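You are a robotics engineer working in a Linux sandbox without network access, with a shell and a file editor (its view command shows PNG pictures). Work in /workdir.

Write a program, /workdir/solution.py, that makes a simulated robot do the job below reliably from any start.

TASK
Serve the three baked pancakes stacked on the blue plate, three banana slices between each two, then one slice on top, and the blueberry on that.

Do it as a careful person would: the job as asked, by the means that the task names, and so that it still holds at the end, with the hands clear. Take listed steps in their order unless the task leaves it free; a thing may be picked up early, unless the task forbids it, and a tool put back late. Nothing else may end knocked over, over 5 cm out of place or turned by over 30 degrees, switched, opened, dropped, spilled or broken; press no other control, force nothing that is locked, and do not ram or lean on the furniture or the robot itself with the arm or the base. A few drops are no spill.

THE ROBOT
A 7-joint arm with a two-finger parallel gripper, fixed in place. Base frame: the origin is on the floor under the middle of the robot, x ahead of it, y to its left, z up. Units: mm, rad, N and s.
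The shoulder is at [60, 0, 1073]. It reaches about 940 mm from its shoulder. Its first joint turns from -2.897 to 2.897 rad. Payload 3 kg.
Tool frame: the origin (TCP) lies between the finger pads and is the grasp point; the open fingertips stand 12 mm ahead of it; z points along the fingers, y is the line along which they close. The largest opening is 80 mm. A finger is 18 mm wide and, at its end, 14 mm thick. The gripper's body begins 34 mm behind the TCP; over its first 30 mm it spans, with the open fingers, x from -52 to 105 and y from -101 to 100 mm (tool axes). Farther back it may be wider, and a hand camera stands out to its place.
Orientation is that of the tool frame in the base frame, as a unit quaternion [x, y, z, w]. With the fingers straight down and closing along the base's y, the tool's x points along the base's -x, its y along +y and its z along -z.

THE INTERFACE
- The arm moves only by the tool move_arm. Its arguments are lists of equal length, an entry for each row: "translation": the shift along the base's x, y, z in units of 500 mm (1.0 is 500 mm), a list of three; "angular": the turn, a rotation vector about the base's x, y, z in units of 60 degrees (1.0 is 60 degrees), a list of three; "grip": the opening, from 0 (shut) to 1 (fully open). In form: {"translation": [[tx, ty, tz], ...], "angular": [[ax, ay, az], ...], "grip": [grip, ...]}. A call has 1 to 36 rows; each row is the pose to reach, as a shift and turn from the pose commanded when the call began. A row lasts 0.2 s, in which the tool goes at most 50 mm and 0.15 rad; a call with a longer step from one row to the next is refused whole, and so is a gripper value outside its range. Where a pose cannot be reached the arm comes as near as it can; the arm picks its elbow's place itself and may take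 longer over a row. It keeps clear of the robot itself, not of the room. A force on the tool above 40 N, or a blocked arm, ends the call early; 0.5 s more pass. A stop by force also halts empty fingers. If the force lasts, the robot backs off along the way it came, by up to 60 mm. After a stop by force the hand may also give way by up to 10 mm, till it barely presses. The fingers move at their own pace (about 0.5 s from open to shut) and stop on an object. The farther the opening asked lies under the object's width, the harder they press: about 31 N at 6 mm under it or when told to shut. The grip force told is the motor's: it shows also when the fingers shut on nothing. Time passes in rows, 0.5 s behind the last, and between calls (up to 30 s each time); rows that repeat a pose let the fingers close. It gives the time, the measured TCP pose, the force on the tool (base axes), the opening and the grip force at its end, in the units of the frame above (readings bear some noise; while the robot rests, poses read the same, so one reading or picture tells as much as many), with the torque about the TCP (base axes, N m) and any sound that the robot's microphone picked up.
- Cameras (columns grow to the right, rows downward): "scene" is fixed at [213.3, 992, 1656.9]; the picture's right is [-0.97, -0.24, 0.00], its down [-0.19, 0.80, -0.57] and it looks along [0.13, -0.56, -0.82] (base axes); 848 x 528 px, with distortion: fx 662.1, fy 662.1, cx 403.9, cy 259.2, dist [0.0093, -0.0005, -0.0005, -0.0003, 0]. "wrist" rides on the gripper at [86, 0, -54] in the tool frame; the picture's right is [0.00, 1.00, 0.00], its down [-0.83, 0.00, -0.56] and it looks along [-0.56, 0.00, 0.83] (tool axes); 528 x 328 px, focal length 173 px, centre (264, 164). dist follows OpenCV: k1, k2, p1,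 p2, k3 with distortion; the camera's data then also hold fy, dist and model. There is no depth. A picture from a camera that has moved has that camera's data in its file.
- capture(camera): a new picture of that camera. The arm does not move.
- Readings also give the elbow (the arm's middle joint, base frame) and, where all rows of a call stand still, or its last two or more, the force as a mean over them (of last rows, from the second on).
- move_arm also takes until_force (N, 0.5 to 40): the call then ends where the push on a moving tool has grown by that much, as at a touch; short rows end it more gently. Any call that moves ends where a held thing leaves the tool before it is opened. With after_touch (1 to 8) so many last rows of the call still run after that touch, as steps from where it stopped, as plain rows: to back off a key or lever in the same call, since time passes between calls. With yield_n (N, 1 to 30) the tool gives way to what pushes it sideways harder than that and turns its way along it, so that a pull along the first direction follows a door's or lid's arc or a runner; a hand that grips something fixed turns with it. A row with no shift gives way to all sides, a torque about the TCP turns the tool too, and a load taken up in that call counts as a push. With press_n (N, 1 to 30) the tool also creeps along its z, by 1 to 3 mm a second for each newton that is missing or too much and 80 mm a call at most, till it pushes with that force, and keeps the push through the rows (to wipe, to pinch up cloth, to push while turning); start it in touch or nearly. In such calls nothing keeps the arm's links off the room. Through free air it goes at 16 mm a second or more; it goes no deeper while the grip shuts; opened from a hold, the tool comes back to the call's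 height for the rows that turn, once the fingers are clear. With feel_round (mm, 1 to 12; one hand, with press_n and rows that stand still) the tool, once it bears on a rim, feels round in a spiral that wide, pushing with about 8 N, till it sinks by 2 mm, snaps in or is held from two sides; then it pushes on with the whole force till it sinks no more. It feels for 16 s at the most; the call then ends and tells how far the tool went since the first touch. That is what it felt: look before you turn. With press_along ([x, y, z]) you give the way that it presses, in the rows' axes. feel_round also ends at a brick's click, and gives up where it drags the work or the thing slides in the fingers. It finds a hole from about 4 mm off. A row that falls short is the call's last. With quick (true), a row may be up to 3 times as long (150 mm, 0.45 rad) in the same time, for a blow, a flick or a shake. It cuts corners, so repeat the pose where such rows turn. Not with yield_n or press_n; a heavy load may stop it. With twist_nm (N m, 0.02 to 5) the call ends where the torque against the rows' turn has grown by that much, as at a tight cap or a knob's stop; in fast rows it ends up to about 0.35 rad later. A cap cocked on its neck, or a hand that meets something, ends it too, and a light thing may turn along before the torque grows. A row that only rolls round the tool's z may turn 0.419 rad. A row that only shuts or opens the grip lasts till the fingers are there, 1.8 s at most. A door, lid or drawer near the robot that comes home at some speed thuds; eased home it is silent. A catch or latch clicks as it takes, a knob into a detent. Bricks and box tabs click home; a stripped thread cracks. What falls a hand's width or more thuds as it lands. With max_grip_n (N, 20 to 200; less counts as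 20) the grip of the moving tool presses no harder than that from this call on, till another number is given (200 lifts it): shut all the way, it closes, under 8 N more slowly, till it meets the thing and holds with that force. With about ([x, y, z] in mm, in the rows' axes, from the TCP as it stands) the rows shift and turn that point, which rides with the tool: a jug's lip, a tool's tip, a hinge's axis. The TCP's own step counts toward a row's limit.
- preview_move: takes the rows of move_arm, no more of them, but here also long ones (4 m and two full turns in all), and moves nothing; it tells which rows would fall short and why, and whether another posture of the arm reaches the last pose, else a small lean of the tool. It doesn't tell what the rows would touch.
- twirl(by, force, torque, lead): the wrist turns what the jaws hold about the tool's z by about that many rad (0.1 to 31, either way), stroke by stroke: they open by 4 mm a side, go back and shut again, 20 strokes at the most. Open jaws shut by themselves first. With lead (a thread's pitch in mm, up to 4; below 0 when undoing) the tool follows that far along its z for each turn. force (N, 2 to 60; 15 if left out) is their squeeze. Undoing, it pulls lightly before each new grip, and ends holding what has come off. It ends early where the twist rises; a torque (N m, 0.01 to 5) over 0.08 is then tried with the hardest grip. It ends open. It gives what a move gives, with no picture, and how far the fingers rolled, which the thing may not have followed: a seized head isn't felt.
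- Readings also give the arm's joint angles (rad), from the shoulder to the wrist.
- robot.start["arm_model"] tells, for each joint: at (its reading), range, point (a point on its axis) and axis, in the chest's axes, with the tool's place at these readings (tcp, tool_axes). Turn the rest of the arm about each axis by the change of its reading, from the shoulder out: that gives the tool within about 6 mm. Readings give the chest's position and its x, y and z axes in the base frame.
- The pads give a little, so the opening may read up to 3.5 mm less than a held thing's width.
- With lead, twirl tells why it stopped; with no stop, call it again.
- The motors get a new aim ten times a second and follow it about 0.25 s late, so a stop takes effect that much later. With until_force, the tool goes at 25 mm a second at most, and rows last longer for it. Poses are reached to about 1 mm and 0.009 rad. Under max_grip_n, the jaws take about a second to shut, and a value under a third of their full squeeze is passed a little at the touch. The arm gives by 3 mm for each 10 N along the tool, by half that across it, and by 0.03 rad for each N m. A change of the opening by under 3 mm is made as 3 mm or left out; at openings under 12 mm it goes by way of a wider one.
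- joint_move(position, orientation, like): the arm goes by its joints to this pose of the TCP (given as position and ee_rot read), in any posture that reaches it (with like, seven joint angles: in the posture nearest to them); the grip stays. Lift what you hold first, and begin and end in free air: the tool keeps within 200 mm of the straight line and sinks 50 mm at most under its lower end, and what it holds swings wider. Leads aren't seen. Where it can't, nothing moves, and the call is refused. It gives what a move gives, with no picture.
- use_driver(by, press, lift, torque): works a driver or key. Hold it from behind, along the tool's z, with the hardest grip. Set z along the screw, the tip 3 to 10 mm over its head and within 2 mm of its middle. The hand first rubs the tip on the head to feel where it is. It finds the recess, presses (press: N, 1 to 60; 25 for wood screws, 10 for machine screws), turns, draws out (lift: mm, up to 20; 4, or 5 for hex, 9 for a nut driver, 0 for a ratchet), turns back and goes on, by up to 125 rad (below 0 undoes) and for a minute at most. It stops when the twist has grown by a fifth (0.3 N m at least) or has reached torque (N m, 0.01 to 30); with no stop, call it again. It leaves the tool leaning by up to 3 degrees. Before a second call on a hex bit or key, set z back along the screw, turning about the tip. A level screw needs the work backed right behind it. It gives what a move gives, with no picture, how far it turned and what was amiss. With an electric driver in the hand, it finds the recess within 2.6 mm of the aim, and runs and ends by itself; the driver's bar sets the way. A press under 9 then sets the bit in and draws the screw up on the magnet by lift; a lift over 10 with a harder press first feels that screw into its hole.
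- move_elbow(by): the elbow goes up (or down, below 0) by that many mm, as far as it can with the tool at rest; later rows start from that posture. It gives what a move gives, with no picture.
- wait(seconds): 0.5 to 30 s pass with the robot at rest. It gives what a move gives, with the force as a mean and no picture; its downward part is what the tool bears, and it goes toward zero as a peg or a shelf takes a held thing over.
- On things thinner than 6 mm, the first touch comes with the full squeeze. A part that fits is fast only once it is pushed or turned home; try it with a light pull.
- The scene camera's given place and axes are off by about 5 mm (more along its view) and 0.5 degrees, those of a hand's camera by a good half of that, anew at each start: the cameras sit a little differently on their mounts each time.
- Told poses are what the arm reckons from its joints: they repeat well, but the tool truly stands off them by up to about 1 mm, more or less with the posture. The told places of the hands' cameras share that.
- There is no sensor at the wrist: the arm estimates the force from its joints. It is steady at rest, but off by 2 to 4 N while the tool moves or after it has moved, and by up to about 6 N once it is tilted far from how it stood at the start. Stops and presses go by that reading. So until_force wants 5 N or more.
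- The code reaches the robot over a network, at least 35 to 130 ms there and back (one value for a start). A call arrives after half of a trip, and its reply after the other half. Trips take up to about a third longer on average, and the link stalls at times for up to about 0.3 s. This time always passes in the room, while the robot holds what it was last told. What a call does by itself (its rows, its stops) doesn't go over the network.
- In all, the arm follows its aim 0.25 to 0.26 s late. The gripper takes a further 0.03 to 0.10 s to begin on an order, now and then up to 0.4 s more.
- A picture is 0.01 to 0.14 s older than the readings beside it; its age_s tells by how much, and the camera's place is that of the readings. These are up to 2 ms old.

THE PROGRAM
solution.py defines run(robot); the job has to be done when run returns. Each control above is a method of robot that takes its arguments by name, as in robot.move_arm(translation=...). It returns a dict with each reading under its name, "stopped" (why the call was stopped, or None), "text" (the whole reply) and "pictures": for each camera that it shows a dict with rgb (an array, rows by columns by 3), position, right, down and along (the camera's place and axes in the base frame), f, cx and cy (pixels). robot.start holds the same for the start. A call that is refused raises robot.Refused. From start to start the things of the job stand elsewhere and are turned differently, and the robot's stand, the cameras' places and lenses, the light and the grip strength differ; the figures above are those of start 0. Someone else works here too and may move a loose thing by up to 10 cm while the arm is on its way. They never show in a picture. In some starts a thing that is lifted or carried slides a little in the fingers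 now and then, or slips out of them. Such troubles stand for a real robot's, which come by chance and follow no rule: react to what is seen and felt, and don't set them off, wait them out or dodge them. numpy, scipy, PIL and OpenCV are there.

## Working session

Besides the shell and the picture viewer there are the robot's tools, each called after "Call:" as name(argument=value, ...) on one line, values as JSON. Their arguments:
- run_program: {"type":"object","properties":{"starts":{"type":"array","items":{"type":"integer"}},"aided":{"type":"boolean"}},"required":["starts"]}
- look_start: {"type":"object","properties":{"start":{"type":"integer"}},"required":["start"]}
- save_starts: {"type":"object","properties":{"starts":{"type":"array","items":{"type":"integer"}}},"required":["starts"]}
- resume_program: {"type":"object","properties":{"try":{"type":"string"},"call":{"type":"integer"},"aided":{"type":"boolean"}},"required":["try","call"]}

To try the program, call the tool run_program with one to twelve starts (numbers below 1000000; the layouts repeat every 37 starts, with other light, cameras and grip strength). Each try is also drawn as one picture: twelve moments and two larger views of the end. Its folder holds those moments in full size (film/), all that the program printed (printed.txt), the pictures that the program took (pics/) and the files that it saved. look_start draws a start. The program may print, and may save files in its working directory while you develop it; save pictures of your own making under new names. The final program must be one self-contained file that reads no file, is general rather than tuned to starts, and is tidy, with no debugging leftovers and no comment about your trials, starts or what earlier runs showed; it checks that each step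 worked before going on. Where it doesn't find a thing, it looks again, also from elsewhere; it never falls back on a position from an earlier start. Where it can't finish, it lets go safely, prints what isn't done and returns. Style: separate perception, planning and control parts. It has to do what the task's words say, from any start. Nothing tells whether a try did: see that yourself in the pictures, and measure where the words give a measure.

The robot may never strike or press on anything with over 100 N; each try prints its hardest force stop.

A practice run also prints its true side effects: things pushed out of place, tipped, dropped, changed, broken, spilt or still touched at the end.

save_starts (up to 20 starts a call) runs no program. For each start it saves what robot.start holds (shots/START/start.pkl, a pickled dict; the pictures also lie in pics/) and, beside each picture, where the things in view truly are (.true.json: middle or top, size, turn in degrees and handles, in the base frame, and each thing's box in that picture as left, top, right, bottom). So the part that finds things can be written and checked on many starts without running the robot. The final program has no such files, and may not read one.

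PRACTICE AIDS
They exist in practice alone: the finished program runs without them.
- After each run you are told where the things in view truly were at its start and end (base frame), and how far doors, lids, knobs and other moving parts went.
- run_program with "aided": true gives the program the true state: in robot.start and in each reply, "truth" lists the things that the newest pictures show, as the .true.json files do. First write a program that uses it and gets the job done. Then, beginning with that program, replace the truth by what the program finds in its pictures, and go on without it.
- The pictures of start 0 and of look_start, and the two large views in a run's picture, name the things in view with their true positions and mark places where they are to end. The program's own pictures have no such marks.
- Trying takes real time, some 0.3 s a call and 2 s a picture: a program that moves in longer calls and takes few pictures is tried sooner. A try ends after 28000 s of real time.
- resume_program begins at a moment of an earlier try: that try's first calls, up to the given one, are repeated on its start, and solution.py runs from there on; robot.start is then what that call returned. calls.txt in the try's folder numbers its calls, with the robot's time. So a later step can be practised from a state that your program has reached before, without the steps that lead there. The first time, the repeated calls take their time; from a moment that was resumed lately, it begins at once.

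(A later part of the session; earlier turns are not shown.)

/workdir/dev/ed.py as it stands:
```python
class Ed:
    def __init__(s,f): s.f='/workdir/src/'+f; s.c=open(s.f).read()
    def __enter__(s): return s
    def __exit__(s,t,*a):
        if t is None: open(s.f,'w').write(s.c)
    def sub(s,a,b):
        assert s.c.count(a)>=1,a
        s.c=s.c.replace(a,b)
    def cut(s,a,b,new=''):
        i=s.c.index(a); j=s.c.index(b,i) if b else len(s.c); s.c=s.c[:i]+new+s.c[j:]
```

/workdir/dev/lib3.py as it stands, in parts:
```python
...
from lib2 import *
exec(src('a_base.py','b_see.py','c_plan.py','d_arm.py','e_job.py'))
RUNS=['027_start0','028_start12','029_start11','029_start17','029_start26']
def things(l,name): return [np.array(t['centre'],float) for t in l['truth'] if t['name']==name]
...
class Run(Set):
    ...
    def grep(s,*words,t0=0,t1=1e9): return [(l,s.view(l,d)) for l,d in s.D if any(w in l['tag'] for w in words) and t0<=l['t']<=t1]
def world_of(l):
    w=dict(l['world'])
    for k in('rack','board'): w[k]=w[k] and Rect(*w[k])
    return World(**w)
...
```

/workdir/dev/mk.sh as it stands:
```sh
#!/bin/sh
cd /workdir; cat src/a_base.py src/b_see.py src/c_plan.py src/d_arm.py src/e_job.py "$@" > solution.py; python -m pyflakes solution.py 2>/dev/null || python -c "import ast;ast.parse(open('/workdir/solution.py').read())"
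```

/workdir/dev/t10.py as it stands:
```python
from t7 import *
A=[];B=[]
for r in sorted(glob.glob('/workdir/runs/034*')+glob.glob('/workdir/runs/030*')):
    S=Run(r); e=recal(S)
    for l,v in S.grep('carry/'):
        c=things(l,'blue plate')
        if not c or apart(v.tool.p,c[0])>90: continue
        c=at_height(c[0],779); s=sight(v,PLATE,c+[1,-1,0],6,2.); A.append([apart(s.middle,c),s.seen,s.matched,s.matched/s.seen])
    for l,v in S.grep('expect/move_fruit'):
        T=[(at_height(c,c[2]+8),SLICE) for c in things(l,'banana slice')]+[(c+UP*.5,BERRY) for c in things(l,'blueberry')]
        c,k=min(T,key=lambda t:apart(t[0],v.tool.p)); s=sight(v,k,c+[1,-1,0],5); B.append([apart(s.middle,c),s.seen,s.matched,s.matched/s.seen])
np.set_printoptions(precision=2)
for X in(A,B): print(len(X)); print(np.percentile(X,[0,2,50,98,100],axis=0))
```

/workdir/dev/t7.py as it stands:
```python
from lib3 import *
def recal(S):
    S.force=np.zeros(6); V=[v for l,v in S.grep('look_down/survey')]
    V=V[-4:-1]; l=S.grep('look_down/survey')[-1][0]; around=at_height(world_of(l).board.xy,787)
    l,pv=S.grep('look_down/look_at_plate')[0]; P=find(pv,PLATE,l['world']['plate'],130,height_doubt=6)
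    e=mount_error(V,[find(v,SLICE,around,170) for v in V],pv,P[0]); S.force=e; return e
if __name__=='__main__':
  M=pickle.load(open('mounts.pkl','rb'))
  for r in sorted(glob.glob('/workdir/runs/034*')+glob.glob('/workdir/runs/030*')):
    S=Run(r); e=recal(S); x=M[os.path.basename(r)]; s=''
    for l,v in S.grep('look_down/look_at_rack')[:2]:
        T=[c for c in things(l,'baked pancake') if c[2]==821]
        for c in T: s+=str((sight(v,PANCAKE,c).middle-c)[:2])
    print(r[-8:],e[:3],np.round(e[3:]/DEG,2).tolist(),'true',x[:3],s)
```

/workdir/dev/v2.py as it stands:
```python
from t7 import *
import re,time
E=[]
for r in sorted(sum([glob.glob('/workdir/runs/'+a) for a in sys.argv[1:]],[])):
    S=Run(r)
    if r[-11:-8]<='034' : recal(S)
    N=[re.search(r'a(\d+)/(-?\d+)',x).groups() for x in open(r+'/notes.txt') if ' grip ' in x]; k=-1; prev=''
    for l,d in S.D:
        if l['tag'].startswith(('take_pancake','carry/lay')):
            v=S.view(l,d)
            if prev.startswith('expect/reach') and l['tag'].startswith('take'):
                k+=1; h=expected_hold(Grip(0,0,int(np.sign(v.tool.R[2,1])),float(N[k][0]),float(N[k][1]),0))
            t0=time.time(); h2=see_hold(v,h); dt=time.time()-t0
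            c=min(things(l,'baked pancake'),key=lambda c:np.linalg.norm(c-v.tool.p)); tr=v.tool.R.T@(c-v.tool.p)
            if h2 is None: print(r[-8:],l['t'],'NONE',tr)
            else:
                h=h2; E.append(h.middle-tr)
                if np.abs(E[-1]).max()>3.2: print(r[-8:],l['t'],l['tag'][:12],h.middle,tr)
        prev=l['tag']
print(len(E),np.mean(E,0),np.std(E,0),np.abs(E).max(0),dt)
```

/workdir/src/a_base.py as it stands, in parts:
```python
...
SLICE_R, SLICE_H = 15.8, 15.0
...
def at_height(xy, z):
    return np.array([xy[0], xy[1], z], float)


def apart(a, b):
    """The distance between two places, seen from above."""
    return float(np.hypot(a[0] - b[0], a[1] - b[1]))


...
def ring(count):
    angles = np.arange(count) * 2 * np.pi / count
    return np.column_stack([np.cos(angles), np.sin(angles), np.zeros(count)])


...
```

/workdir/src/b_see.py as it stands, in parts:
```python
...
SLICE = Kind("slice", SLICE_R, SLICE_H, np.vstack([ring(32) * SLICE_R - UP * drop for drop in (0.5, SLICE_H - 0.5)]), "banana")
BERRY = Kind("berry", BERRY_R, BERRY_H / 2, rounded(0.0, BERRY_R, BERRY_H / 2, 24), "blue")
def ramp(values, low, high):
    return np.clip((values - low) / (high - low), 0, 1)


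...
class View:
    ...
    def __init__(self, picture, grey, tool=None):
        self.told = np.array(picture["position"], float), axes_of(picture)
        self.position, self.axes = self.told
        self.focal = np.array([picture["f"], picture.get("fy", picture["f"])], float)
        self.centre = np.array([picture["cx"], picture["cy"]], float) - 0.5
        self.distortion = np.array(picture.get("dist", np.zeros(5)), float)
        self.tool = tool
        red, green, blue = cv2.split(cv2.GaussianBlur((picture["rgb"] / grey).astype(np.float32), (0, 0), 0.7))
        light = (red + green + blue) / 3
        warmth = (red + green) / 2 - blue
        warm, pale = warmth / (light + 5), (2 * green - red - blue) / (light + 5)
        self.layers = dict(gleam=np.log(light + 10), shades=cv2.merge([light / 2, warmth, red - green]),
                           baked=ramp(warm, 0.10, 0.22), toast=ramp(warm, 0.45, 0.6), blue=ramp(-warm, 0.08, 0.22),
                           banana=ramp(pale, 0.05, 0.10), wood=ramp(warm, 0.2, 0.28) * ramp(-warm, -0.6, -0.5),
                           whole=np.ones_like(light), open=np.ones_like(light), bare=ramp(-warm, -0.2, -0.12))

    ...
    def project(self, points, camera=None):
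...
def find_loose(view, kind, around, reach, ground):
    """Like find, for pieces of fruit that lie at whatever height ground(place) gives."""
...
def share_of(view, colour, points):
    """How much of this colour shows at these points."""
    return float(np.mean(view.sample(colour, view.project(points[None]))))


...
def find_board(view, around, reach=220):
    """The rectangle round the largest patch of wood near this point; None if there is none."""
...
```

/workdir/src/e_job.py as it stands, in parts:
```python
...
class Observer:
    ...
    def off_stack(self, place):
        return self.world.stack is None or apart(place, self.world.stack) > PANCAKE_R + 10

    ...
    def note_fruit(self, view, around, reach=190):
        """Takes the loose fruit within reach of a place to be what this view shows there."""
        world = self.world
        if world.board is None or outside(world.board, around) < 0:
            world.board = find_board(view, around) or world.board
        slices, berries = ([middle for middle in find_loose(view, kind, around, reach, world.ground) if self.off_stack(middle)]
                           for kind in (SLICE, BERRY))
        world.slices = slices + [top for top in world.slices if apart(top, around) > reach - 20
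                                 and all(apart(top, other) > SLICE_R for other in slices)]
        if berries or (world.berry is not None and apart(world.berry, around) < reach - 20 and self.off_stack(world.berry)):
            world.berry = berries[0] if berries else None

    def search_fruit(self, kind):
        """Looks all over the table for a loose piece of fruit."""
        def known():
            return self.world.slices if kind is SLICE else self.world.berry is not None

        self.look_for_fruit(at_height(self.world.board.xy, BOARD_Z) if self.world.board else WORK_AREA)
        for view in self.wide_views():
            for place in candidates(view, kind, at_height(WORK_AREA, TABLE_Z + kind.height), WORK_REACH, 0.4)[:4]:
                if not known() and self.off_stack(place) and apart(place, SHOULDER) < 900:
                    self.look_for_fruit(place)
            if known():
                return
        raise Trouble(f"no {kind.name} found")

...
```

View /workdir/dev/a.png

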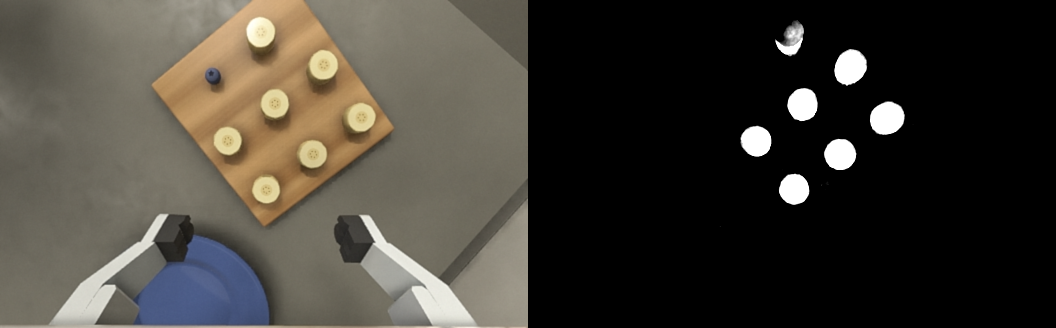

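```bash
cd /workdir && python - <<'E'
import sys; sys.path.insert(0,'dev')
from ed import Ed
with Ed('b_see.py') as e:
    e.sub('''        self.layers = dict(''','''        glint = ramp(light / min(np.median(light), 115), 1.4, 2.1)      # a slice's wet top may shine white
        self.layers = dict(''')
    e.sub("banana=ramp(pale, 0.05, 0.10)","banana=ramp(pale + 0.14 * glint, 0.05, 0.10)")
E
cat > dev/v3.py <<'E'
"slices & berry found in the look_down views against the truth"
from t7 import *
n=miss=false=0; E=[]
for r in sorted(sum([glob.glob('/workdir/runs/'+a) for a in sys.argv[1:]],[])):
    S=Run(r)
    if r[-11:-8]<='034': recal(S)
    for l,v in S.grep('look_down/survey','look_down/look_for'):
        w=world_of(l); a=at_height(w.board.xy,787)
        if apart(v.position,a)>170: continue
        for k,name in((SLICE,'banana slice'),(BERRY,'blueberry')):
            T=[c for c in things(l,name) if c[2]<781]; F=[f for f in find_loose(v,k,a,190,w.ground) if apart(f,w.plate)>70]
            n+=len(T); m=[t for t in T if all(apart(t,f)>5 for f in F)]; fa=[f for f in F if all(apart(t,f)>5 for t in T)]
            miss+=len(m); false+=len(fa)
            if m or fa: print(r[-8:],l['t'],k.name,'miss',[(t,v.project(t).astype(int)) for t in m],'false',fa)
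        b=find_board(v,a); tb=things(l,'fruit board')
        if tb: E.append(np.r_[apart(b.xy,tb[0]),np.sort(b.half)] if b else [99,0,0])
print(n,miss,false,np.percentile(E,[0,50,100],axis=0))
E
cd dev; python v3.py '030*' '034*'; python t10.py;  python v2.py '030*' '034*'
```

```text
_start42 3.7 slice miss [(array([558., 414., 779.]), array([228, -69])), (array([621., 444., 779.]), array([306, -13]))] false []
_start57 102.8 slice miss [(array([647., 422., 779.]), array([182, 214]))] false []
_start57 113.9 slice miss [(array([647., 422., 779.]), array([181, 214]))] false []
_start57 125.0 slice miss [(array([647., 422., 779.]), array([181, 214]))] false []
_start57 136.2 slice miss [(array([647., 422., 779.]), array([181, 214]))] false []
_start57 147.5 slice miss [(array([647., 422., 779.]), array([181, 214]))] false []
_start57 160.1 slice miss [(array([647., 422., 779.]), array([180, 213]))] false []
_start57 171.1 slice miss [(array([647., 422., 779.]), array([180, 214]))] false []
_start57 182.2 slice miss [(array([647., 422., 779.]), array([180, 215]))] false []
_start57 193.9 slice miss [(array([647., 422., 779.]), array([181, 214]))] false []
_start57 205.6 slice miss [(array([647., 422., 779.]), array([181, 214]))] false []
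_start57 216.8 slice miss [(array([647., 422., 779.]), array([180, 214]))] false []
_start57 228.3 slice miss [(array([647., 422., 779.]), array([180, 213]))] false []
_start57 240.0 slice miss [(array([647., 422., 779.]), array([179, 214]))] false []
0_start9 92.9 slice miss [(array([619., 337., 779.]), array([292, -22])), (array([667., 395., 779.]), array([227, -39]))] false []
0_start9 103.4 slice miss [(array([619., 337., 779.]), array([291, -22])), (array([667., 395., 779.]), array([226, -39]))] false []
0_start9 113.9 slice miss [(array([619., 337., 779.]), array([292, -22])), (array([667., 395., 779.]), array([227, -39]))] false []
0_start9 124.5 slice miss [(array([619., 337., 779.]), array([292, -22])), (array([667., 395., 779.]), array([227, -39]))] false []
0_start9 135.0 slice miss [(array([619., 337., 779.]), array([292, -21])), (array([667., 395., 779.]), array([228, -38]))] false []
0_start9 145.5 slice miss [(array([619., 337., 779.]), array([291, -22])), (array([667., 395., 779.]), array([226, -39]))] false []
0_start9 156.0 slice miss [(array([619., 337., 779.]), array([293, -22])), (array([667., 395., 779.]), array([228, -39]))] false []
0_start9 167.2 slice miss [(array([619., 337., 779.]), array([291, -22])), (array([667., 395., 779.]), array([226, -38]))] false []
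0_start9 178.4 slice miss [(array([619., 337., 779.]), array([292, -22])), (array([667., 395., 779.]), array([227, -39]))] false []
0_start9 191.1 slice miss [(array([619., 337., 779.]), array([292, -22])), (array([667., 395., 779.]), array([227, -39]))] false []
_start40 9.7 slice miss [(array([690., 151., 779.]), array([288, -13]))] false []
_start41 191.7 slice miss [(array([586., 227., 779.]), array([250,  -3]))] false []
_start41 236.2 slice miss [(array([586., 227., 779.]), array([250,  -3]))] false []
_start42 4.1 slice miss [(array([558., 414., 779.]), array([227, -71])), (array([621., 444., 779.]), array([306, -14]))] false []
_start44 10.6 slice miss [(array([653., 297., 779.]), array([338, -49])), (array([712., 334., 779.]), array([251, -30]))] false []
_start45 9.8 slice miss [(array([807., 425., 779.]), array([254, -64]))] false []
_start45 105.2 slice miss [(array([704., 326., 779.]), array([380, -29])), (array([698., 476., 779.]), array([221, -12])), (array([731., 419., 779.]), array([280, -61])), (array([765., 362., 779.]), array([ 347, -118])), (array([807., 425., 779.]), array([ 270, -190]))] false []
_start45 105.2 berry miss [(array([772., 483., 778.]), array([ 203, -120]))] false []
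_start45 145.3 slice miss [(array([765., 362., 779.]), array([266, -60])), (array([807., 425., 779.]), array([ 186, -111]))] false []
_start45 145.3 berry miss [(array([772., 483., 778.]), array([135, -44]))] false []
_start46 3.7 slice miss [(array([500., 428., 779.]), array([234,  -7]))] false []
985 53 0 [[  0.2   0.    0. ]
 [  1.7  99.5 108.9]
 [ 99.  100.3 109.8]]
121
[[0.03 0.28 0.22 0.78]
 [0.17 0.36 0.34 0.9 ]
 [1.33 0.74 0.72 0.98]
 [3.27 0.89 0.88 1.06]
 [3.35 0.99 0.93 1.09]]
328
[[0.01 0.89 0.43 0.43]
 [0.29 0.91 0.89 0.89]
 [1.23 1.   1.   1.  ]
 [2.67 1.   1.   1.07]
 [6.82 1.   1.   1.1 ]]
_start53 174.6 carry/lay_pa [ 3.1 -1.1 32.4] [ 0.4 -1.8 35.6]
98 [ 0.6 -0.1 -0.5] [1.  0.8 1. ] [2.7 1.9 3.2] 0.18342828750610352
```

```bash
cd /workdir && python - <<'E'
import sys; sys.path.insert(0,'dev')
from ed import Ed
with Ed('e_job.py') as e:
    e.cut('''        slices, berries = ([middle for middle in find_loose''','''    def search_fruit''','''
        def pieces(kind, known):
            seen = [middle for middle in find_loose(view, kind, around, reach, world.ground) if self.off_stack(middle)]
            unseen = [middle for middle in known if apart(middle, around) > reach - 20 or not self.off_stack(middle)
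                      or share_of(view, "open", middle + ring(8) * kind.radius) < 0.99]
            return seen + [middle for middle in unseen if all(apart(middle, other) > SLICE_R for other in seen)]

        world.slices = pieces(SLICE, world.slices)
        world.berry = next(iter(pieces(BERRY, [] if world.berry is None else [world.berry])), None)

''')
E
sh dev/mk.sh dev/spy.py
```

```text
(no output)
```

Call:
run_program(starts=[40,41,45,46,47,49,50,51,52,55], aided=true)

```text
start 40: the program ran to its end; ended at 333 s after 270 calls; force stops 0; side effects: none; picture: runs/035_start40/film.png
truly, at the start (base frame, mm): baked pancake middle [118.0, 555.0, 821.0], turned -64.0 degrees; baked pancake middle [164.0, 458.0, 821.0], turned 6.0 degrees; baked pancake middle [280.0, 504.0, 821.0], turned 76.0 degrees; banana slice middle [600.0, 247.0, 779.0], turned -47.0 degrees; banana slice middle [645.0, 199.0, 779.0], turned -16.0 degrees; banana slice middle [690.0, 151.0, 779.0], turned 15.0 degrees; banana slice middle [652.0, 295.0, 779.0], turned 46.0 degrees; banana slice middle [697.0, 247.0, 779.0], turned 77.0 degrees; banana slice middle [742.0, 199.0, 779.0], turned 108.0 degrees; banana slice middle [769.0, 269.0, 779.0], turned 139.0 degrees; blueberry middle [722.0, 319.0, 778.0], turned -47.0 degrees; blue plate middle [455.0, 356.0, 770.0], turned -129.0 degrees; fruit board middle [697.0, 247.0, 766.0], turned -47.0 degrees
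truly, at the end (base frame, mm): baked pancake middle [453.0, 360.0, 826.0], turned -136.0 degrees; baked pancake middle [455.0, 357.0, 799.0], turned -81.0 degrees; baked pancake middle [455.0, 356.0, 772.0], turned 98.0 degrees; banana slice middle [468.0, 387.0, 813.0], turned 45.0 degrees; banana slice middle [473.0, 383.0, 786.0], turned -58.0 degrees; banana slice middle [477.0, 334.0, 813.0], turned -25.0 degrees; banana slice middle [453.0, 359.0, 840.0], turned 134.0 degrees; blueberry middle [454.0, 359.0, 854.0], turned -30.0 degrees; blue plate middle [455.0, 356.0, 770.0], turned -129.0 degrees; pancake rack middle [208.0, 538.0, 787.0], turned -64.0 degrees; fruit board middle [697.0, 247.0, 766.0], turned -47.0 degrees
Done: three pancakes, three slices between each two, and a slice and the berry on top.

start 41: the program ran to its end; ended at 375 s after 272 calls; force stops 0; side effects: none; picture: runs/035_start41/film.png
truly, at the start (base frame, mm): baked pancake middle [155.0, 781.0, 821.0], turned -46.0 degrees; baked pancake middle [230.0, 704.0, 821.0], turned 24.0 degrees; baked pancake middle [325.0, 784.0, 821.0], turned 94.0 degrees; banana slice middle [510.0, 335.0, 779.0], turned -55.0 degrees; banana slice middle [548.0, 281.0, 779.0], turned -24.0 degrees; banana slice middle [586.0, 227.0, 779.0], turned 7.0 degrees; banana slice middle [568.0, 375.0, 779.0], turned 38.0 degrees; banana slice middle [606.0, 321.0, 779.0], turned 69.0 degrees; banana slice middle [644.0, 267.0, 779.0], turned 100.0 degrees; banana slice middle [680.0, 334.0, 779.0], turned 131.0 degrees; blueberry middle [641.0, 389.0, 778.0], turned -55.0 degrees; blue plate middle [434.0, 563.0, 770.0], turned -48.0 degrees; fruit board middle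 [606.0, 321.0, 766.0], turned -55.0 degrees
truly, at the end (base frame, mm): baked pancake middle [436.0, 566.0, 826.0], turned -111.0 degrees; baked pancake middle [435.0, 566.0, 799.0], turned -35.0 degrees; baked pancake middle [433.0, 565.0, 772.0], turned 110.0 degrees; banana slice middle [433.0, 597.0, 786.0], turned 56.0 degrees; banana slice middle [437.0, 567.0, 840.0], turned 145.0 degrees; banana slice middle [434.0, 598.0, 813.0], turned 161.0 degrees; blueberry middle [437.0, 567.0, 854.0], turned -33.0 degrees; blue plate middle [434.0, 563.0, 770.0], turned -48.0 degrees; pancake rack middle [246.0, 794.0, 787.0], turned -46.0 degrees; fruit board middle [606.0, 321.0, 766.0], turned -55.0 degrees
Done: three pancakes, three slices between each two, and a slice and the berry on top.

start 45: the program ran to its end; ended at 355 s after 275 calls; force stops 0; side effects: none; picture: runs/035_start45/film.png
truly, at the start (base frame, mm): baked pancake middle [189.0, 687.0, 821.0], turned -50.0 degrees; baked pancake middle [258.0, 605.0, 821.0], turned 20.0 degrees; baked pancake middle [358.0, 679.0, 821.0], turned 90.0 degrees; banana slice middle [638.0, 440.0, 779.0], turned -60.0 degrees; banana slice middle [671.0, 383.0, 779.0], turned -29.0 degrees; banana slice middle [704.0, 326.0, 779.0], turned 2.0 degrees; banana slice middle [698.0, 476.0, 779.0], turned 33.0 degrees; banana slice middle [731.0, 419.0, 779.0], turned 64.0 degrees; banana slice middle [765.0, 362.0, 779.0], turned 95.0 degrees; banana slice middle [807.0, 425.0, 779.0], turned 126.0 degrees; blueberry middle [772.0, 483.0, 778.0], turned -60.0 degrees; blue plate middle [488.0, 566.0, 770.0], turned -50.0 degrees
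truly, at the end (base frame, mm): baked pancake middle [482.0, 571.0, 826.0], turned -116.0 degrees; baked pancake middle [485.0, 570.0, 799.0], turned -15.0 degrees; baked pancake middle [486.0, 569.0, 772.0], turned 95.0 degrees; banana slice middle [485.0, 601.0, 813.0], turned 31.0 degrees; banana slice middle [476.0, 598.0, 786.0], turned 52.0 degrees; banana slice middle [481.0, 570.0, 840.0], turned 121.0 degrees; blueberry middle [480.0, 569.0, 854.0], turned -76.0 degrees; blue plate middle [488.0, 566.0, 770.0], turned -50.0 degrees; pancake rack middle [280.0, 694.0, 787.0], turned -50.0 degrees; fruit board middle [731.0, 419.0, 766.0], turned -60.0 degrees
Done: three pancakes, three slices between each two, and a slice and the berry on top.

start 46: the program ran to its end; ended at 366 s after 278 calls; force stops 0; side effects: none; picture: runs/035_start46/film.png
truly, at the start (base frame, mm): baked pancake middle [219.0, 835.0, 821.0], turned -50.0 degrees; baked pancake middle [288.0, 752.0, 821.0], turned 20.0 degrees; baked pancake middle [388.0, 826.0, 821.0], turned 90.0 degrees; banana slice middle [500.0, 428.0, 779.0], turned -65.0 degrees; banana slice middle [528.0, 368.0, 779.0], turned -34.0 degrees; banana slice middle [555.0, 308.0, 779.0], turned -3.0 degrees; banana slice middle [564.0, 457.0, 779.0], turned 28.0 degrees; banana slice middle [592.0, 397.0, 779.0], turned 59.0 degrees; banana slice middle [619.0, 337.0, 779.0], turned 90.0 degrees; banana slice middle [667.0, 395.0, 779.0], turned 121.0 degrees; blueberry middle [639.0, 457.0, 778.0], turned -65.0 degrees; blue plate middle [406.0, 582.0, 770.0], turned -47.0 degrees; fruit board middle [592.0, 397.0, 766.0], turned -65.0 degrees
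truly, at the end (base frame, mm): baked pancake middle [405.0, 586.0, 826.0], turned -128.0 degrees; baked pancake middle [404.0, 585.0, 799.0], turned -49.0 degrees; baked pancake middle [403.0, 584.0, 772.0], turned 130.0 degrees; banana slice middle [431.0, 567.0, 786.0], turned -53.0 degrees; banana slice middle [429.0, 563.0, 813.0], turned 79.0 degrees; banana slice middle [405.0, 585.0, 840.0], turned 113.0 degrees; blueberry middle [405.0, 584.0, 854.0], turned -44.0 degrees; blue plate middle [406.0, 582.0, 770.0], turned -47.0 degrees; pancake rack middle [310.0, 841.0, 787.0], turned -50.0 degrees; fruit board middle [592.0, 397.0, 766.0], turned -65.0 degrees
Done: three pancakes, three slices between each two, and a slice and the berry on top.

start 47: the program ran to its end; ended at 353 s after 275 calls; force stops 0; side effects: none; picture: runs/035_start47/film.png
truly, at the start (base frame, mm): baked pancake middle [60.0, 829.0, 821.0], turned -38.0 degrees; baked pancake middle [146.0, 764.0, 821.0], turned 32.0 degrees; baked pancake middle [228.0, 857.0, 821.0], turned 102.0 degrees; banana slice middle [511.0, 493.0, 779.0], turned -72.0 degrees; banana slice middle [532.0, 430.0, 779.0], turned -41.0 degrees; banana slice middle [552.0, 367.0, 779.0], turned -10.0 degrees; banana slice middle [578.0, 515.0, 779.0], turned 21.0 degrees; banana slice middle [598.0, 452.0, 779.0], turned 52.0 degrees; banana slice middle [619.0, 389.0, 779.0], turned 83.0 degrees; banana slice middle [673.0, 442.0, 779.0], turned 114.0 degrees; blueberry middle [652.0, 506.0, 778.0], turned -72.0 degrees; blue plate middle [416.0, 710.0, 770.0], turned -24.0 degrees; pancake rack middle [148.0, 855.0, 787.0], turned -38.0 degrees
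truly, at the end (base frame, mm): baked pancake middle [325.0, 720.0, 826.0], turned -93.0 degrees; baked pancake middle [328.0, 718.0, 799.0], turned 10.0 degrees; baked pancake middle [330.0, 717.0, 772.0], turned 117.0 degrees; banana slice middle [361.0, 728.0, 786.0], turned -52.0 degrees; banana slice middle [361.0, 718.0, 813.0], turned 76.0 degrees; banana slice middle [326.0, 721.0, 840.0], turned 147.0 degrees; blueberry middle [326.0, 720.0, 854.0], turned -43.0 degrees; blue plate middle [330.0, 716.0, 770.0], turned -22.0 degrees; pancake rack middle [148.0, 855.0, 787.0], turned -38.0 degrees; fruit board middle [598.0, 452.0, 766.0], turned -72.0 degrees
Done: three pancakes, three slices between each two, and a slice and the berry on top.

start 49: the program ran to its end; ended at 368 s after 273 calls; force stops 0; side effects: none; picture: runs/035_start49/film.png
truly, at the start (base frame, mm): baked pancake middle [170.0, 644.0, 821.0], turned -18.0 degrees; baked pancake middle [273.0, 610.0, 821.0], turned 52.0 degrees; baked pancake middle [319.0, 725.0, 821.0], turned 122.0 degrees; banana slice middle [576.0, 336.0, 779.0], turned -56.0 degrees; banana slice middle [613.0, 282.0, 779.0], turned -25.0 degrees; banana slice middle [650.0, 227.0, 779.0], turned 6.0 degrees; banana slice middle [634.0, 376.0, 779.0], turned 37.0 degrees; banana slice middle [671.0, 321.0, 779.0], turned 68.0 degrees; banana slice middle [708.0, 267.0, 779.0], turned 99.0 degrees; banana slice middle [746.0, 332.0, 779.0], turned 130.0 degrees; blueberry middle [707.0, 388.0, 778.0], turned -56.0 degrees; blue plate middle [515.0, 548.0, 770.0], turned -48.0 degrees; pancake rack middle [245.0, 697.0, 787.0], turned -18.0 degrees
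truly, at the end (base frame, mm): baked pancake middle [514.0, 548.0, 799.0], turned -84.0 degrees; baked pancake middle [515.0, 547.0, 772.0], turned 90.0 degrees; baked pancake middle [515.0, 546.0, 826.0], turned 102.0 degrees; banana slice middle [517.0, 577.0, 786.0], turned -37.0 degrees; banana slice middle [493.0, 571.0, 813.0], turned 1.0 degrees; banana slice middle [514.0, 546.0, 840.0], turned 35.0 degrees; blueberry middle [516.0, 544.0, 854.0], turned -38.0 degrees; blue plate middle [515.0, 548.0, 770.0], turned -48.0 degrees; pancake rack middle [245.0, 697.0, 787.0], turned -18.0 degrees; fruit board middle [671.0, 321.0, 766.0], turned -56.0 degrees
Done: three pancakes, three slices between each two, and a slice and the berry on top.

start 50: the program ran to its end; ended at 356 s after 275 calls; force stops 0; side effects: none; picture: runs/035_start50/film.png
truly, at the start (base frame, mm): baked pancake middle [210.0, 751.0, 821.0], turned -39.0 degrees; baked pancake middle [294.0, 683.0, 821.0], turned 31.0 degrees; baked pancake middle [378.0, 775.0, 821.0], turned 101.0 degrees; banana slice middle [597.0, 347.0, 779.0], turned -35.0 degrees; banana slice middle [651.0, 309.0, 779.0], turned -4.0 degrees; banana slice middle [705.0, 271.0, 779.0], turned 27.0 degrees; banana slice middle [637.0, 404.0, 779.0], turned 58.0 degrees; banana slice middle [691.0, 366.0, 779.0], turned 89.0 degrees; banana slice middle [745.0, 328.0, 779.0], turned 120.0 degrees; banana slice middle [757.0, 403.0, 779.0], turned 151.0 degrees; blueberry middle [701.0, 442.0, 778.0], turned -35.0 degrees; blue plate middle [495.0, 599.0, 770.0], turned -17.0 degrees; fruit board middle [691.0, 366.0, 766.0], turned -35.0 degrees
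truly, at the end (base frame, mm): baked pancake middle [495.0, 600.0, 826.0], turned -104.0 degrees; baked pancake middle [495.0, 600.0, 799.0], turned -5.0 degrees; baked pancake middle [496.0, 599.0, 772.0], turned 106.0 degrees; banana slice middle [497.0, 601.0, 840.0], turned 61.0 degrees; banana slice middle [529.0, 596.0, 786.0], turned 75.0 degrees; banana slice middle [526.0, 585.0, 813.0], turned 157.0 degrees; blueberry middle [497.0, 600.0, 854.0], turned -15.0 degrees; blue plate middle [495.0, 599.0, 770.0], turned -17.0 degrees; pancake rack middle [298.0, 775.0, 787.0], turned -39.0 degrees; fruit board middle [691.0, 366.0, 766.0], turned -35.0 degrees
Done: three pancakes, three slices between each two, and a slice and the berry on top.

start 51: the program ran to its end; ended at 366 s after 274 calls; force stops 0; side effects: none; picture: runs/035_start51/film.png
truly, at the start (base frame, mm): baked pancake middle [57.0, 759.0, 821.0], turned -40.0 degrees; baked pancake middle [140.0, 690.0, 821.0], turned 30.0 degrees; baked pancake middle [225.0, 780.0, 821.0], turned 100.0 degrees; banana slice middle [571.0, 479.0, 779.0], turned -79.0 degrees; banana slice middle [583.0, 415.0, 779.0], turned -48.0 degrees; banana slice middle [596.0, 350.0, 779.0], turned -17.0 degrees; banana slice middle [639.0, 493.0, 779.0], turned 14.0 degrees; banana slice middle [652.0, 428.0, 779.0], turned 45.0 degrees; banana slice middle [665.0, 363.0, 779.0], turned 76.0 degrees; banana slice middle [725.0, 409.0, 779.0], turned 107.0 degrees; blueberry middle [712.0, 476.0, 778.0], turned -79.0 degrees; blue plate middle [384.0, 605.0, 770.0], turned -66.0 degrees
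truly, at the end (base frame, mm): baked pancake middle [381.0, 613.0, 826.0], turned -107.0 degrees; baked pancake middle [382.0, 611.0, 799.0], turned -31.0 degrees; baked pancake middle [383.0, 609.0, 772.0], turned 97.0 degrees; banana slice middle [413.0, 599.0, 786.0], turned -63.0 degrees; banana slice middle [413.0, 602.0, 813.0], turned 69.0 degrees; banana slice middle [382.0, 614.0, 840.0], turned 138.0 degrees; blueberry middle [382.0, 615.0, 854.0], turned -53.0 degrees; blue plate middle [384.0, 605.0, 770.0], turned -66.0 degrees; pancake rack middle [146.0, 781.0, 787.0], turned -40.0 degrees; fruit board middle [652.0, 428.0, 766.0], turned -79.0 degrees
Done: three pancakes, three slices between each two, and a slice and the berry on top.

start 52: the program ran to its end; ended at 357 s after 275 calls; force stops 0; side effects: none; picture: runs/035_start52/film.png
truly, at the start (base frame, mm): baked pancake middle [37.0, 796.0, 821.0], turned -34.0 degrees; baked pancake middle [128.0, 736.0, 821.0], turned 36.0 degrees; baked pancake middle [203.0, 835.0, 821.0], turned 106.0 degrees; banana slice middle [355.0, 316.0, 779.0], turned -33.0 degrees; banana slice middle [411.0, 280.0, 779.0], turned -2.0 degrees; banana slice middle [466.0, 245.0, 779.0], turned 29.0 degrees; banana slice middle [393.0, 375.0, 779.0], turned 60.0 degrees; banana slice middle [449.0, 339.0, 779.0], turned 91.0 degrees; banana slice middle [504.0, 304.0, 779.0], turned 122.0 degrees; banana slice middle [513.0, 379.0, 779.0], turned 153.0 degrees; blueberry middle [456.0, 415.0, 778.0], turned -33.0 degrees; blue plate middle [266.0, 587.0, 770.0], turned -29.0 degrees; pancake rack middle [123.0, 828.0, 787.0], turned -34.0 degrees
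truly, at the end (base frame, mm): baked pancake middle [263.0, 590.0, 826.0], turned -100.0 degrees; baked pancake middle [264.0, 589.0, 799.0], turned -28.0 degrees; baked pancake middle [266.0, 587.0, 772.0], turned 140.0 degrees; banana slice middle [263.0, 591.0, 840.0], turned 145.0 degrees; banana slice middle [296.0, 577.0, 786.0], turned 155.0 degrees; banana slice middle [297.0, 585.0, 813.0], turned -178.0 degrees; blueberry middle [263.0, 592.0, 854.0], turned 97.0 degrees; blue plate middle [266.0, 587.0, 770.0], turned -29.0 degrees; pancake rack middle [123.0, 828.0, 787.0], turned -34.0 degrees; fruit board middle [449.0, 339.0, 766.0], turned -33.0 degrees
Done: three pancakes, three slices between each two, and a slice and the berry on top.

start 55: the program ran to its end; ended at 366 s after 272 calls; force stops 0; side effects: none; picture: runs/035_start55/film.png
truly, at the start (base frame, mm): baked pancake middle [198.0, 785.0, 821.0], turned -49.0 degrees; baked pancake middle [270.0, 704.0, 821.0], turned 21.0 degrees; baked pancake middle [368.0, 780.0, 821.0], turned 91.0 degrees; banana slice middle [574.0, 297.0, 779.0], turned -37.0 degrees; banana slice middle [627.0, 258.0, 779.0], turned -6.0 degrees; banana slice middle [680.0, 218.0, 779.0], turned 25.0 degrees; banana slice middle [615.0, 353.0, 779.0], turned 56.0 degrees; banana slice middle [668.0, 314.0, 779.0], turned 87.0 degrees; banana slice middle [721.0, 275.0, 779.0], turned 118.0 degrees; banana slice middle [735.0, 349.0, 779.0], turned 149.0 degrees; blueberry middle [681.0, 389.0, 778.0], turned -37.0 degrees; blue plate middle [439.0, 588.0, 770.0], turned 114.0 degrees
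truly, at the end (base frame, mm): baked pancake middle [433.0, 592.0, 826.0], turned -113.0 degrees; baked pancake middle [435.0, 592.0, 799.0], turned -14.0 degrees; baked pancake middle [436.0, 592.0, 772.0], turned 110.0 degrees; banana slice middle [466.0, 579.0, 813.0], turned 25.0 degrees; banana slice middle [435.0, 592.0, 840.0], turned 64.0 degrees; banana slice middle [468.0, 590.0, 786.0], turned 79.0 degrees; banana slice middle [434.0, 623.0, 813.0], turned -180.0 degrees; blueberry middle [435.0, 592.0, 854.0], turned -10.0 degrees; blue plate middle [439.0, 588.0, 770.0], turned 114.0 degrees; pancake rack middle [290.0, 793.0, 787.0], turned -49.0 degrees; fruit board middle [668.0, 314.0, 766.0], turned -37.0 degrees
Done: three pancakes, three slices between each two, and a slice and the berry on top.
```

```bash
cd /workdir; cp -r src dev/src_035
python - <<'E'
import glob,re,numpy as np
np.set_printoptions(precision=1,suppress=True,linewidth=170)
for r in sorted(glob.glob('/workdir/runs/035*')):
    s=r[-7:]
    for x in open(r+'/notes.txt'):
        if ' grip ' in x: s+=' | '+' '.join(x.split()[2:5])
        if 'held' in x: s+=' z%.0f'%float(re.findall(r'true \[(.*?)\]',x)[0].split()[2])
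        if 'LAID' in x: s+=' '+str(np.array(re.findall(r'true \[(.*?)\]',x)[0].split()[:2],float))
        if x.startswith(('short','refus')): s+=' S'
    print(s)
E
for r in runs/035_start4[0-6]; do cat $r/closes.txt; echo; done; head -12 runs/035_start46/elbow.txt | cut -c1-170; cd dev;  python t5.py '035*' | grep -v "pitch 2" | cut -c1-120
```

```text
start40 | p41 D51 a34/0 z32 [ 1.2 -0.5] | p21 D-51 a34/0 z31 [-1.3  0.3] | p21 D-61 a34/0 z29 [-3.8 -0.1]
start41 | p41 D61 a34/0 z38 [ 3.3 -1. ] | p21 D-41 a34/3 z30 [-0.   1.6] | p21 D-41 a34/0 z29 [-0.7  0.2]
start45 | p39 D61 a34/0 z32 [ 4.9 -2.3] | p21 D-46 a34/6 z31 [-1.7  3. ] | p21 D-41 a34/0 z30 [-3.7  1.4]
start46 | p41 D36 a36/0 z41 [ 3.4 -0.3] | p21 D-35 a34/0 z33 [1.  1.5] | p21 D-40 a34/0 z33 [0.6 1.5]
start47 | p35 D46 a34/0 z32 [ 0.5 -1.6] | p21 D-40 a34/3 z30 [-1.   1.2] | p21 D-35 a34/0 z30 [-1.8  1.1]
start49 | p21 D45 a33/-15 z31 [ 0.4 -0.1] | p21 D-46 a36/9 z31 [-1.4  1.2] | p35 D81 a34/0 z34 [-0.2  0. ]
start50 | p41 D61 a34/3 z39 [ 1.  -0.6] | p21 D-41 a34/6 z29 [-1.8  1.2] | p21 D-41 a34/9 z29 [-1.3  0. ]
start51 | p41 D66 a34/0 z39 [ 4.3 -2.2] | p21 D-40 a34/0 z29 [-2.7  1.1] | p21 D-40 a34/0 z29 [-2.4  0.4]
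start52 | p35 D46 a34/3 z30 [-0.1 -0.3] | p21 D-41 a34/6 z31 [-2.   0.8] | p21 D-35 a34/0 z30 [-1.2 -0. ]
start55 | p41 D61 a34/0 z34 [ 6.9 -0.5] | p21 D-41 a34/3 z30 [-1.3  0.1] | p21 D-40 a34/0 z29 [-1.9 -1.4]
12.9/0.6 30.6/1.0 30.6/0.6 30.4/1.1 13.1/0.1 30.2/1.1 30.4/0.2 31.0/1.1 13.1/0.6 30.6/0.8 16.9/2.2
13.3/0.3 30.4/0.2 30.0/0.1 30.4/0.5 12.9/0.4 30.4/0.0 30.0/1.3 30.0/1.5 13.3/0.8 30.4/0.1 16.7/4.9
12.8/0.6 30.4/0.8 30.2/1.3 30.1/0.7 12.8/0.8 30.2/0.6 30.4/0.5 30.4/1.2 13.0/0.1 30.1/1.3 16.3/4.5
13.4/0.2 29.8/0.2 30.7/0.5 29.8/1.0 13.1/0.8 29.8/0.8 30.1/1.2 30.4/0.8 13.1/0.6 29.8/1.1 16.6/3.3
3 0.9 [0.838, 0.883, 0.021, 1.318, 0.45, 1.253, 0.834] [0.838, 0.881, 0.021, 1.319, 0.45, 1.253, 0.834] [-0.2 -0.3  0.4] None
7 0.9 [0.464, 0.946, -0.119, 1.134, 0.525, 1.412, 0.792] [0.464, 0.944, -0.119, 1.134, 0.525, 1.412, 0.792] [ 0.1 -0.   0.7] None
15 0.8 [0.897, 0.827, -0.014, 1.354, -0.489, 1.239, -0.911] [0.897, 0.827, -0.014, 1.354, -0.489, 1.239, -0.911] [0.5 0.5 0.1] None
18 0.9 [0.864, 0.557, 0.009, 1.859, -0.752, 0.824, -1.131] [0.864, 0.557, 0.009, 1.859, -0.75, 0.824, -1.129] [ 0.1  0.2 -0.3] None
20 0.8 [0.857, 0.501, 0.023, 1.864, -0.728, 0.866, -1.168] [0.857, 0.501, 0.023, 1.864, -0.728, 0.866, -1.168] [-0.1  0.1  0.2] None
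24 0.9 [1.15, 0.827, 0.093, 1.429, -0.613, 1.166, -0.888] [1.148, 0.827, 0.093, 1.429, -0.613, 1.166, -0.888] [-0.3 -0.3 -0.1] None
29 1.2 [1.18, 0.857, 0.328, 1.227, -0.838, 0.864, -1.878] [1.361, 0.826, 0.049, 1.248, -0.593, 0.784, -1.97] [-0.   0.2  0.2] None
48 0.9 [0.986, 1.012, 0.195, 1.157, 0.918, 0.496, 0.079] [0.986, 1.012, 0.195, 1.157, 0.918, 0.496, 0.079] [ 0.5  0.3 -0.1] None
88 0.9 [1.014, 1.005, -0.152, 0.969, 0.3, 1.45, 0.503] [1.014, 1.005, -0.152, 0.97, 0.3, 1.45, 0.501] [-0.1  0.9  0.2] None
116 0.9 [1.306, 0.59, -0.122, 1.819, -0.675, 0.756, -1.246] [1.304, 0.59, -0.122, 1.819, -0.675, 0.754, -1.246] [0.6 0.2 0.2] None
135 0.9 [1.332, 0.593, -0.154, 1.817, -0.651, 0.752, -1.265] [1.332, 0.593, -0.152, 1.817, -0.651, 0.752, -1.265] [0.1 0.6 0.4] None
155 0.9 [1.328, 0.592, -0.147, 1.819, -0.661, 0.752, -1.253] [1.328, 0.592, -0.147, 1.819, -0.661, 0.752, -1.255] [0.  0.3 0.3] None
_start40 t60 pitch 41 wires 89 | d0 29.5 | z 31.8 t45 far -16.4 | z 32.5 t51 | z 32.7 t50 | z 107.2 t0 
_start41 t68 pitch 41 wires 87 | d0 33.2 | z 37.8 t47 far -17.4 | z 37.3 t51 | z 37.6 t51 | z 122.0 t0 
_start45 t63 pitch 39 wires 87 | d0 31.3 | z 32.4 t43 far -15.5 | z 32.3 t50 | z 32.5 t51 | z 108.9 t0 
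_start46 t69 pitch 41 wires 63 | d0 34.7 | z 41.4 t48 far -18.3 | z 40.8 t50 | z 41.4 t50 | z 123.7 t0 
_start47 t68 pitch 35 wires 71 | d0 30.6 | z 31.7 t38 far -11.5 | z 31.1 t50 | z 31.4 t51 | z 107.0 t0 
_start49 t304 pitch 35 wires 78 | d0 31.6 | z 33.5 t41 far -13.7 | z 33.9 t39 | z 33.6 t39 | z 106.8 t0 
_start50 t70 pitch 41 wires 76 | d0 33.8 | z 39.2 t47 far -17.4 | z 38.6 t50 | z 38.8 t50 | z 122.9 t0 
_start51 t70 pitch 41 wires 87 | d0 34.2 | z 39.2 t47 far -17.4 | z 39.4 t50 | z 39.1 t50 | z 108.7 t0 
_start52 t68 pitch 35 wires 69 | d0 29.9 | z 30.3 t39 far -12.7 | z 31.1 t51 | z 30.6 t51 | z 106.5 t0 
_start55 t67 pitch 41 wires 87 | d0 32.4 | z 34.1 t44 far -16.1 | z 34.9 t49 | z 35.1 t49 | z 110.6 t0 
```

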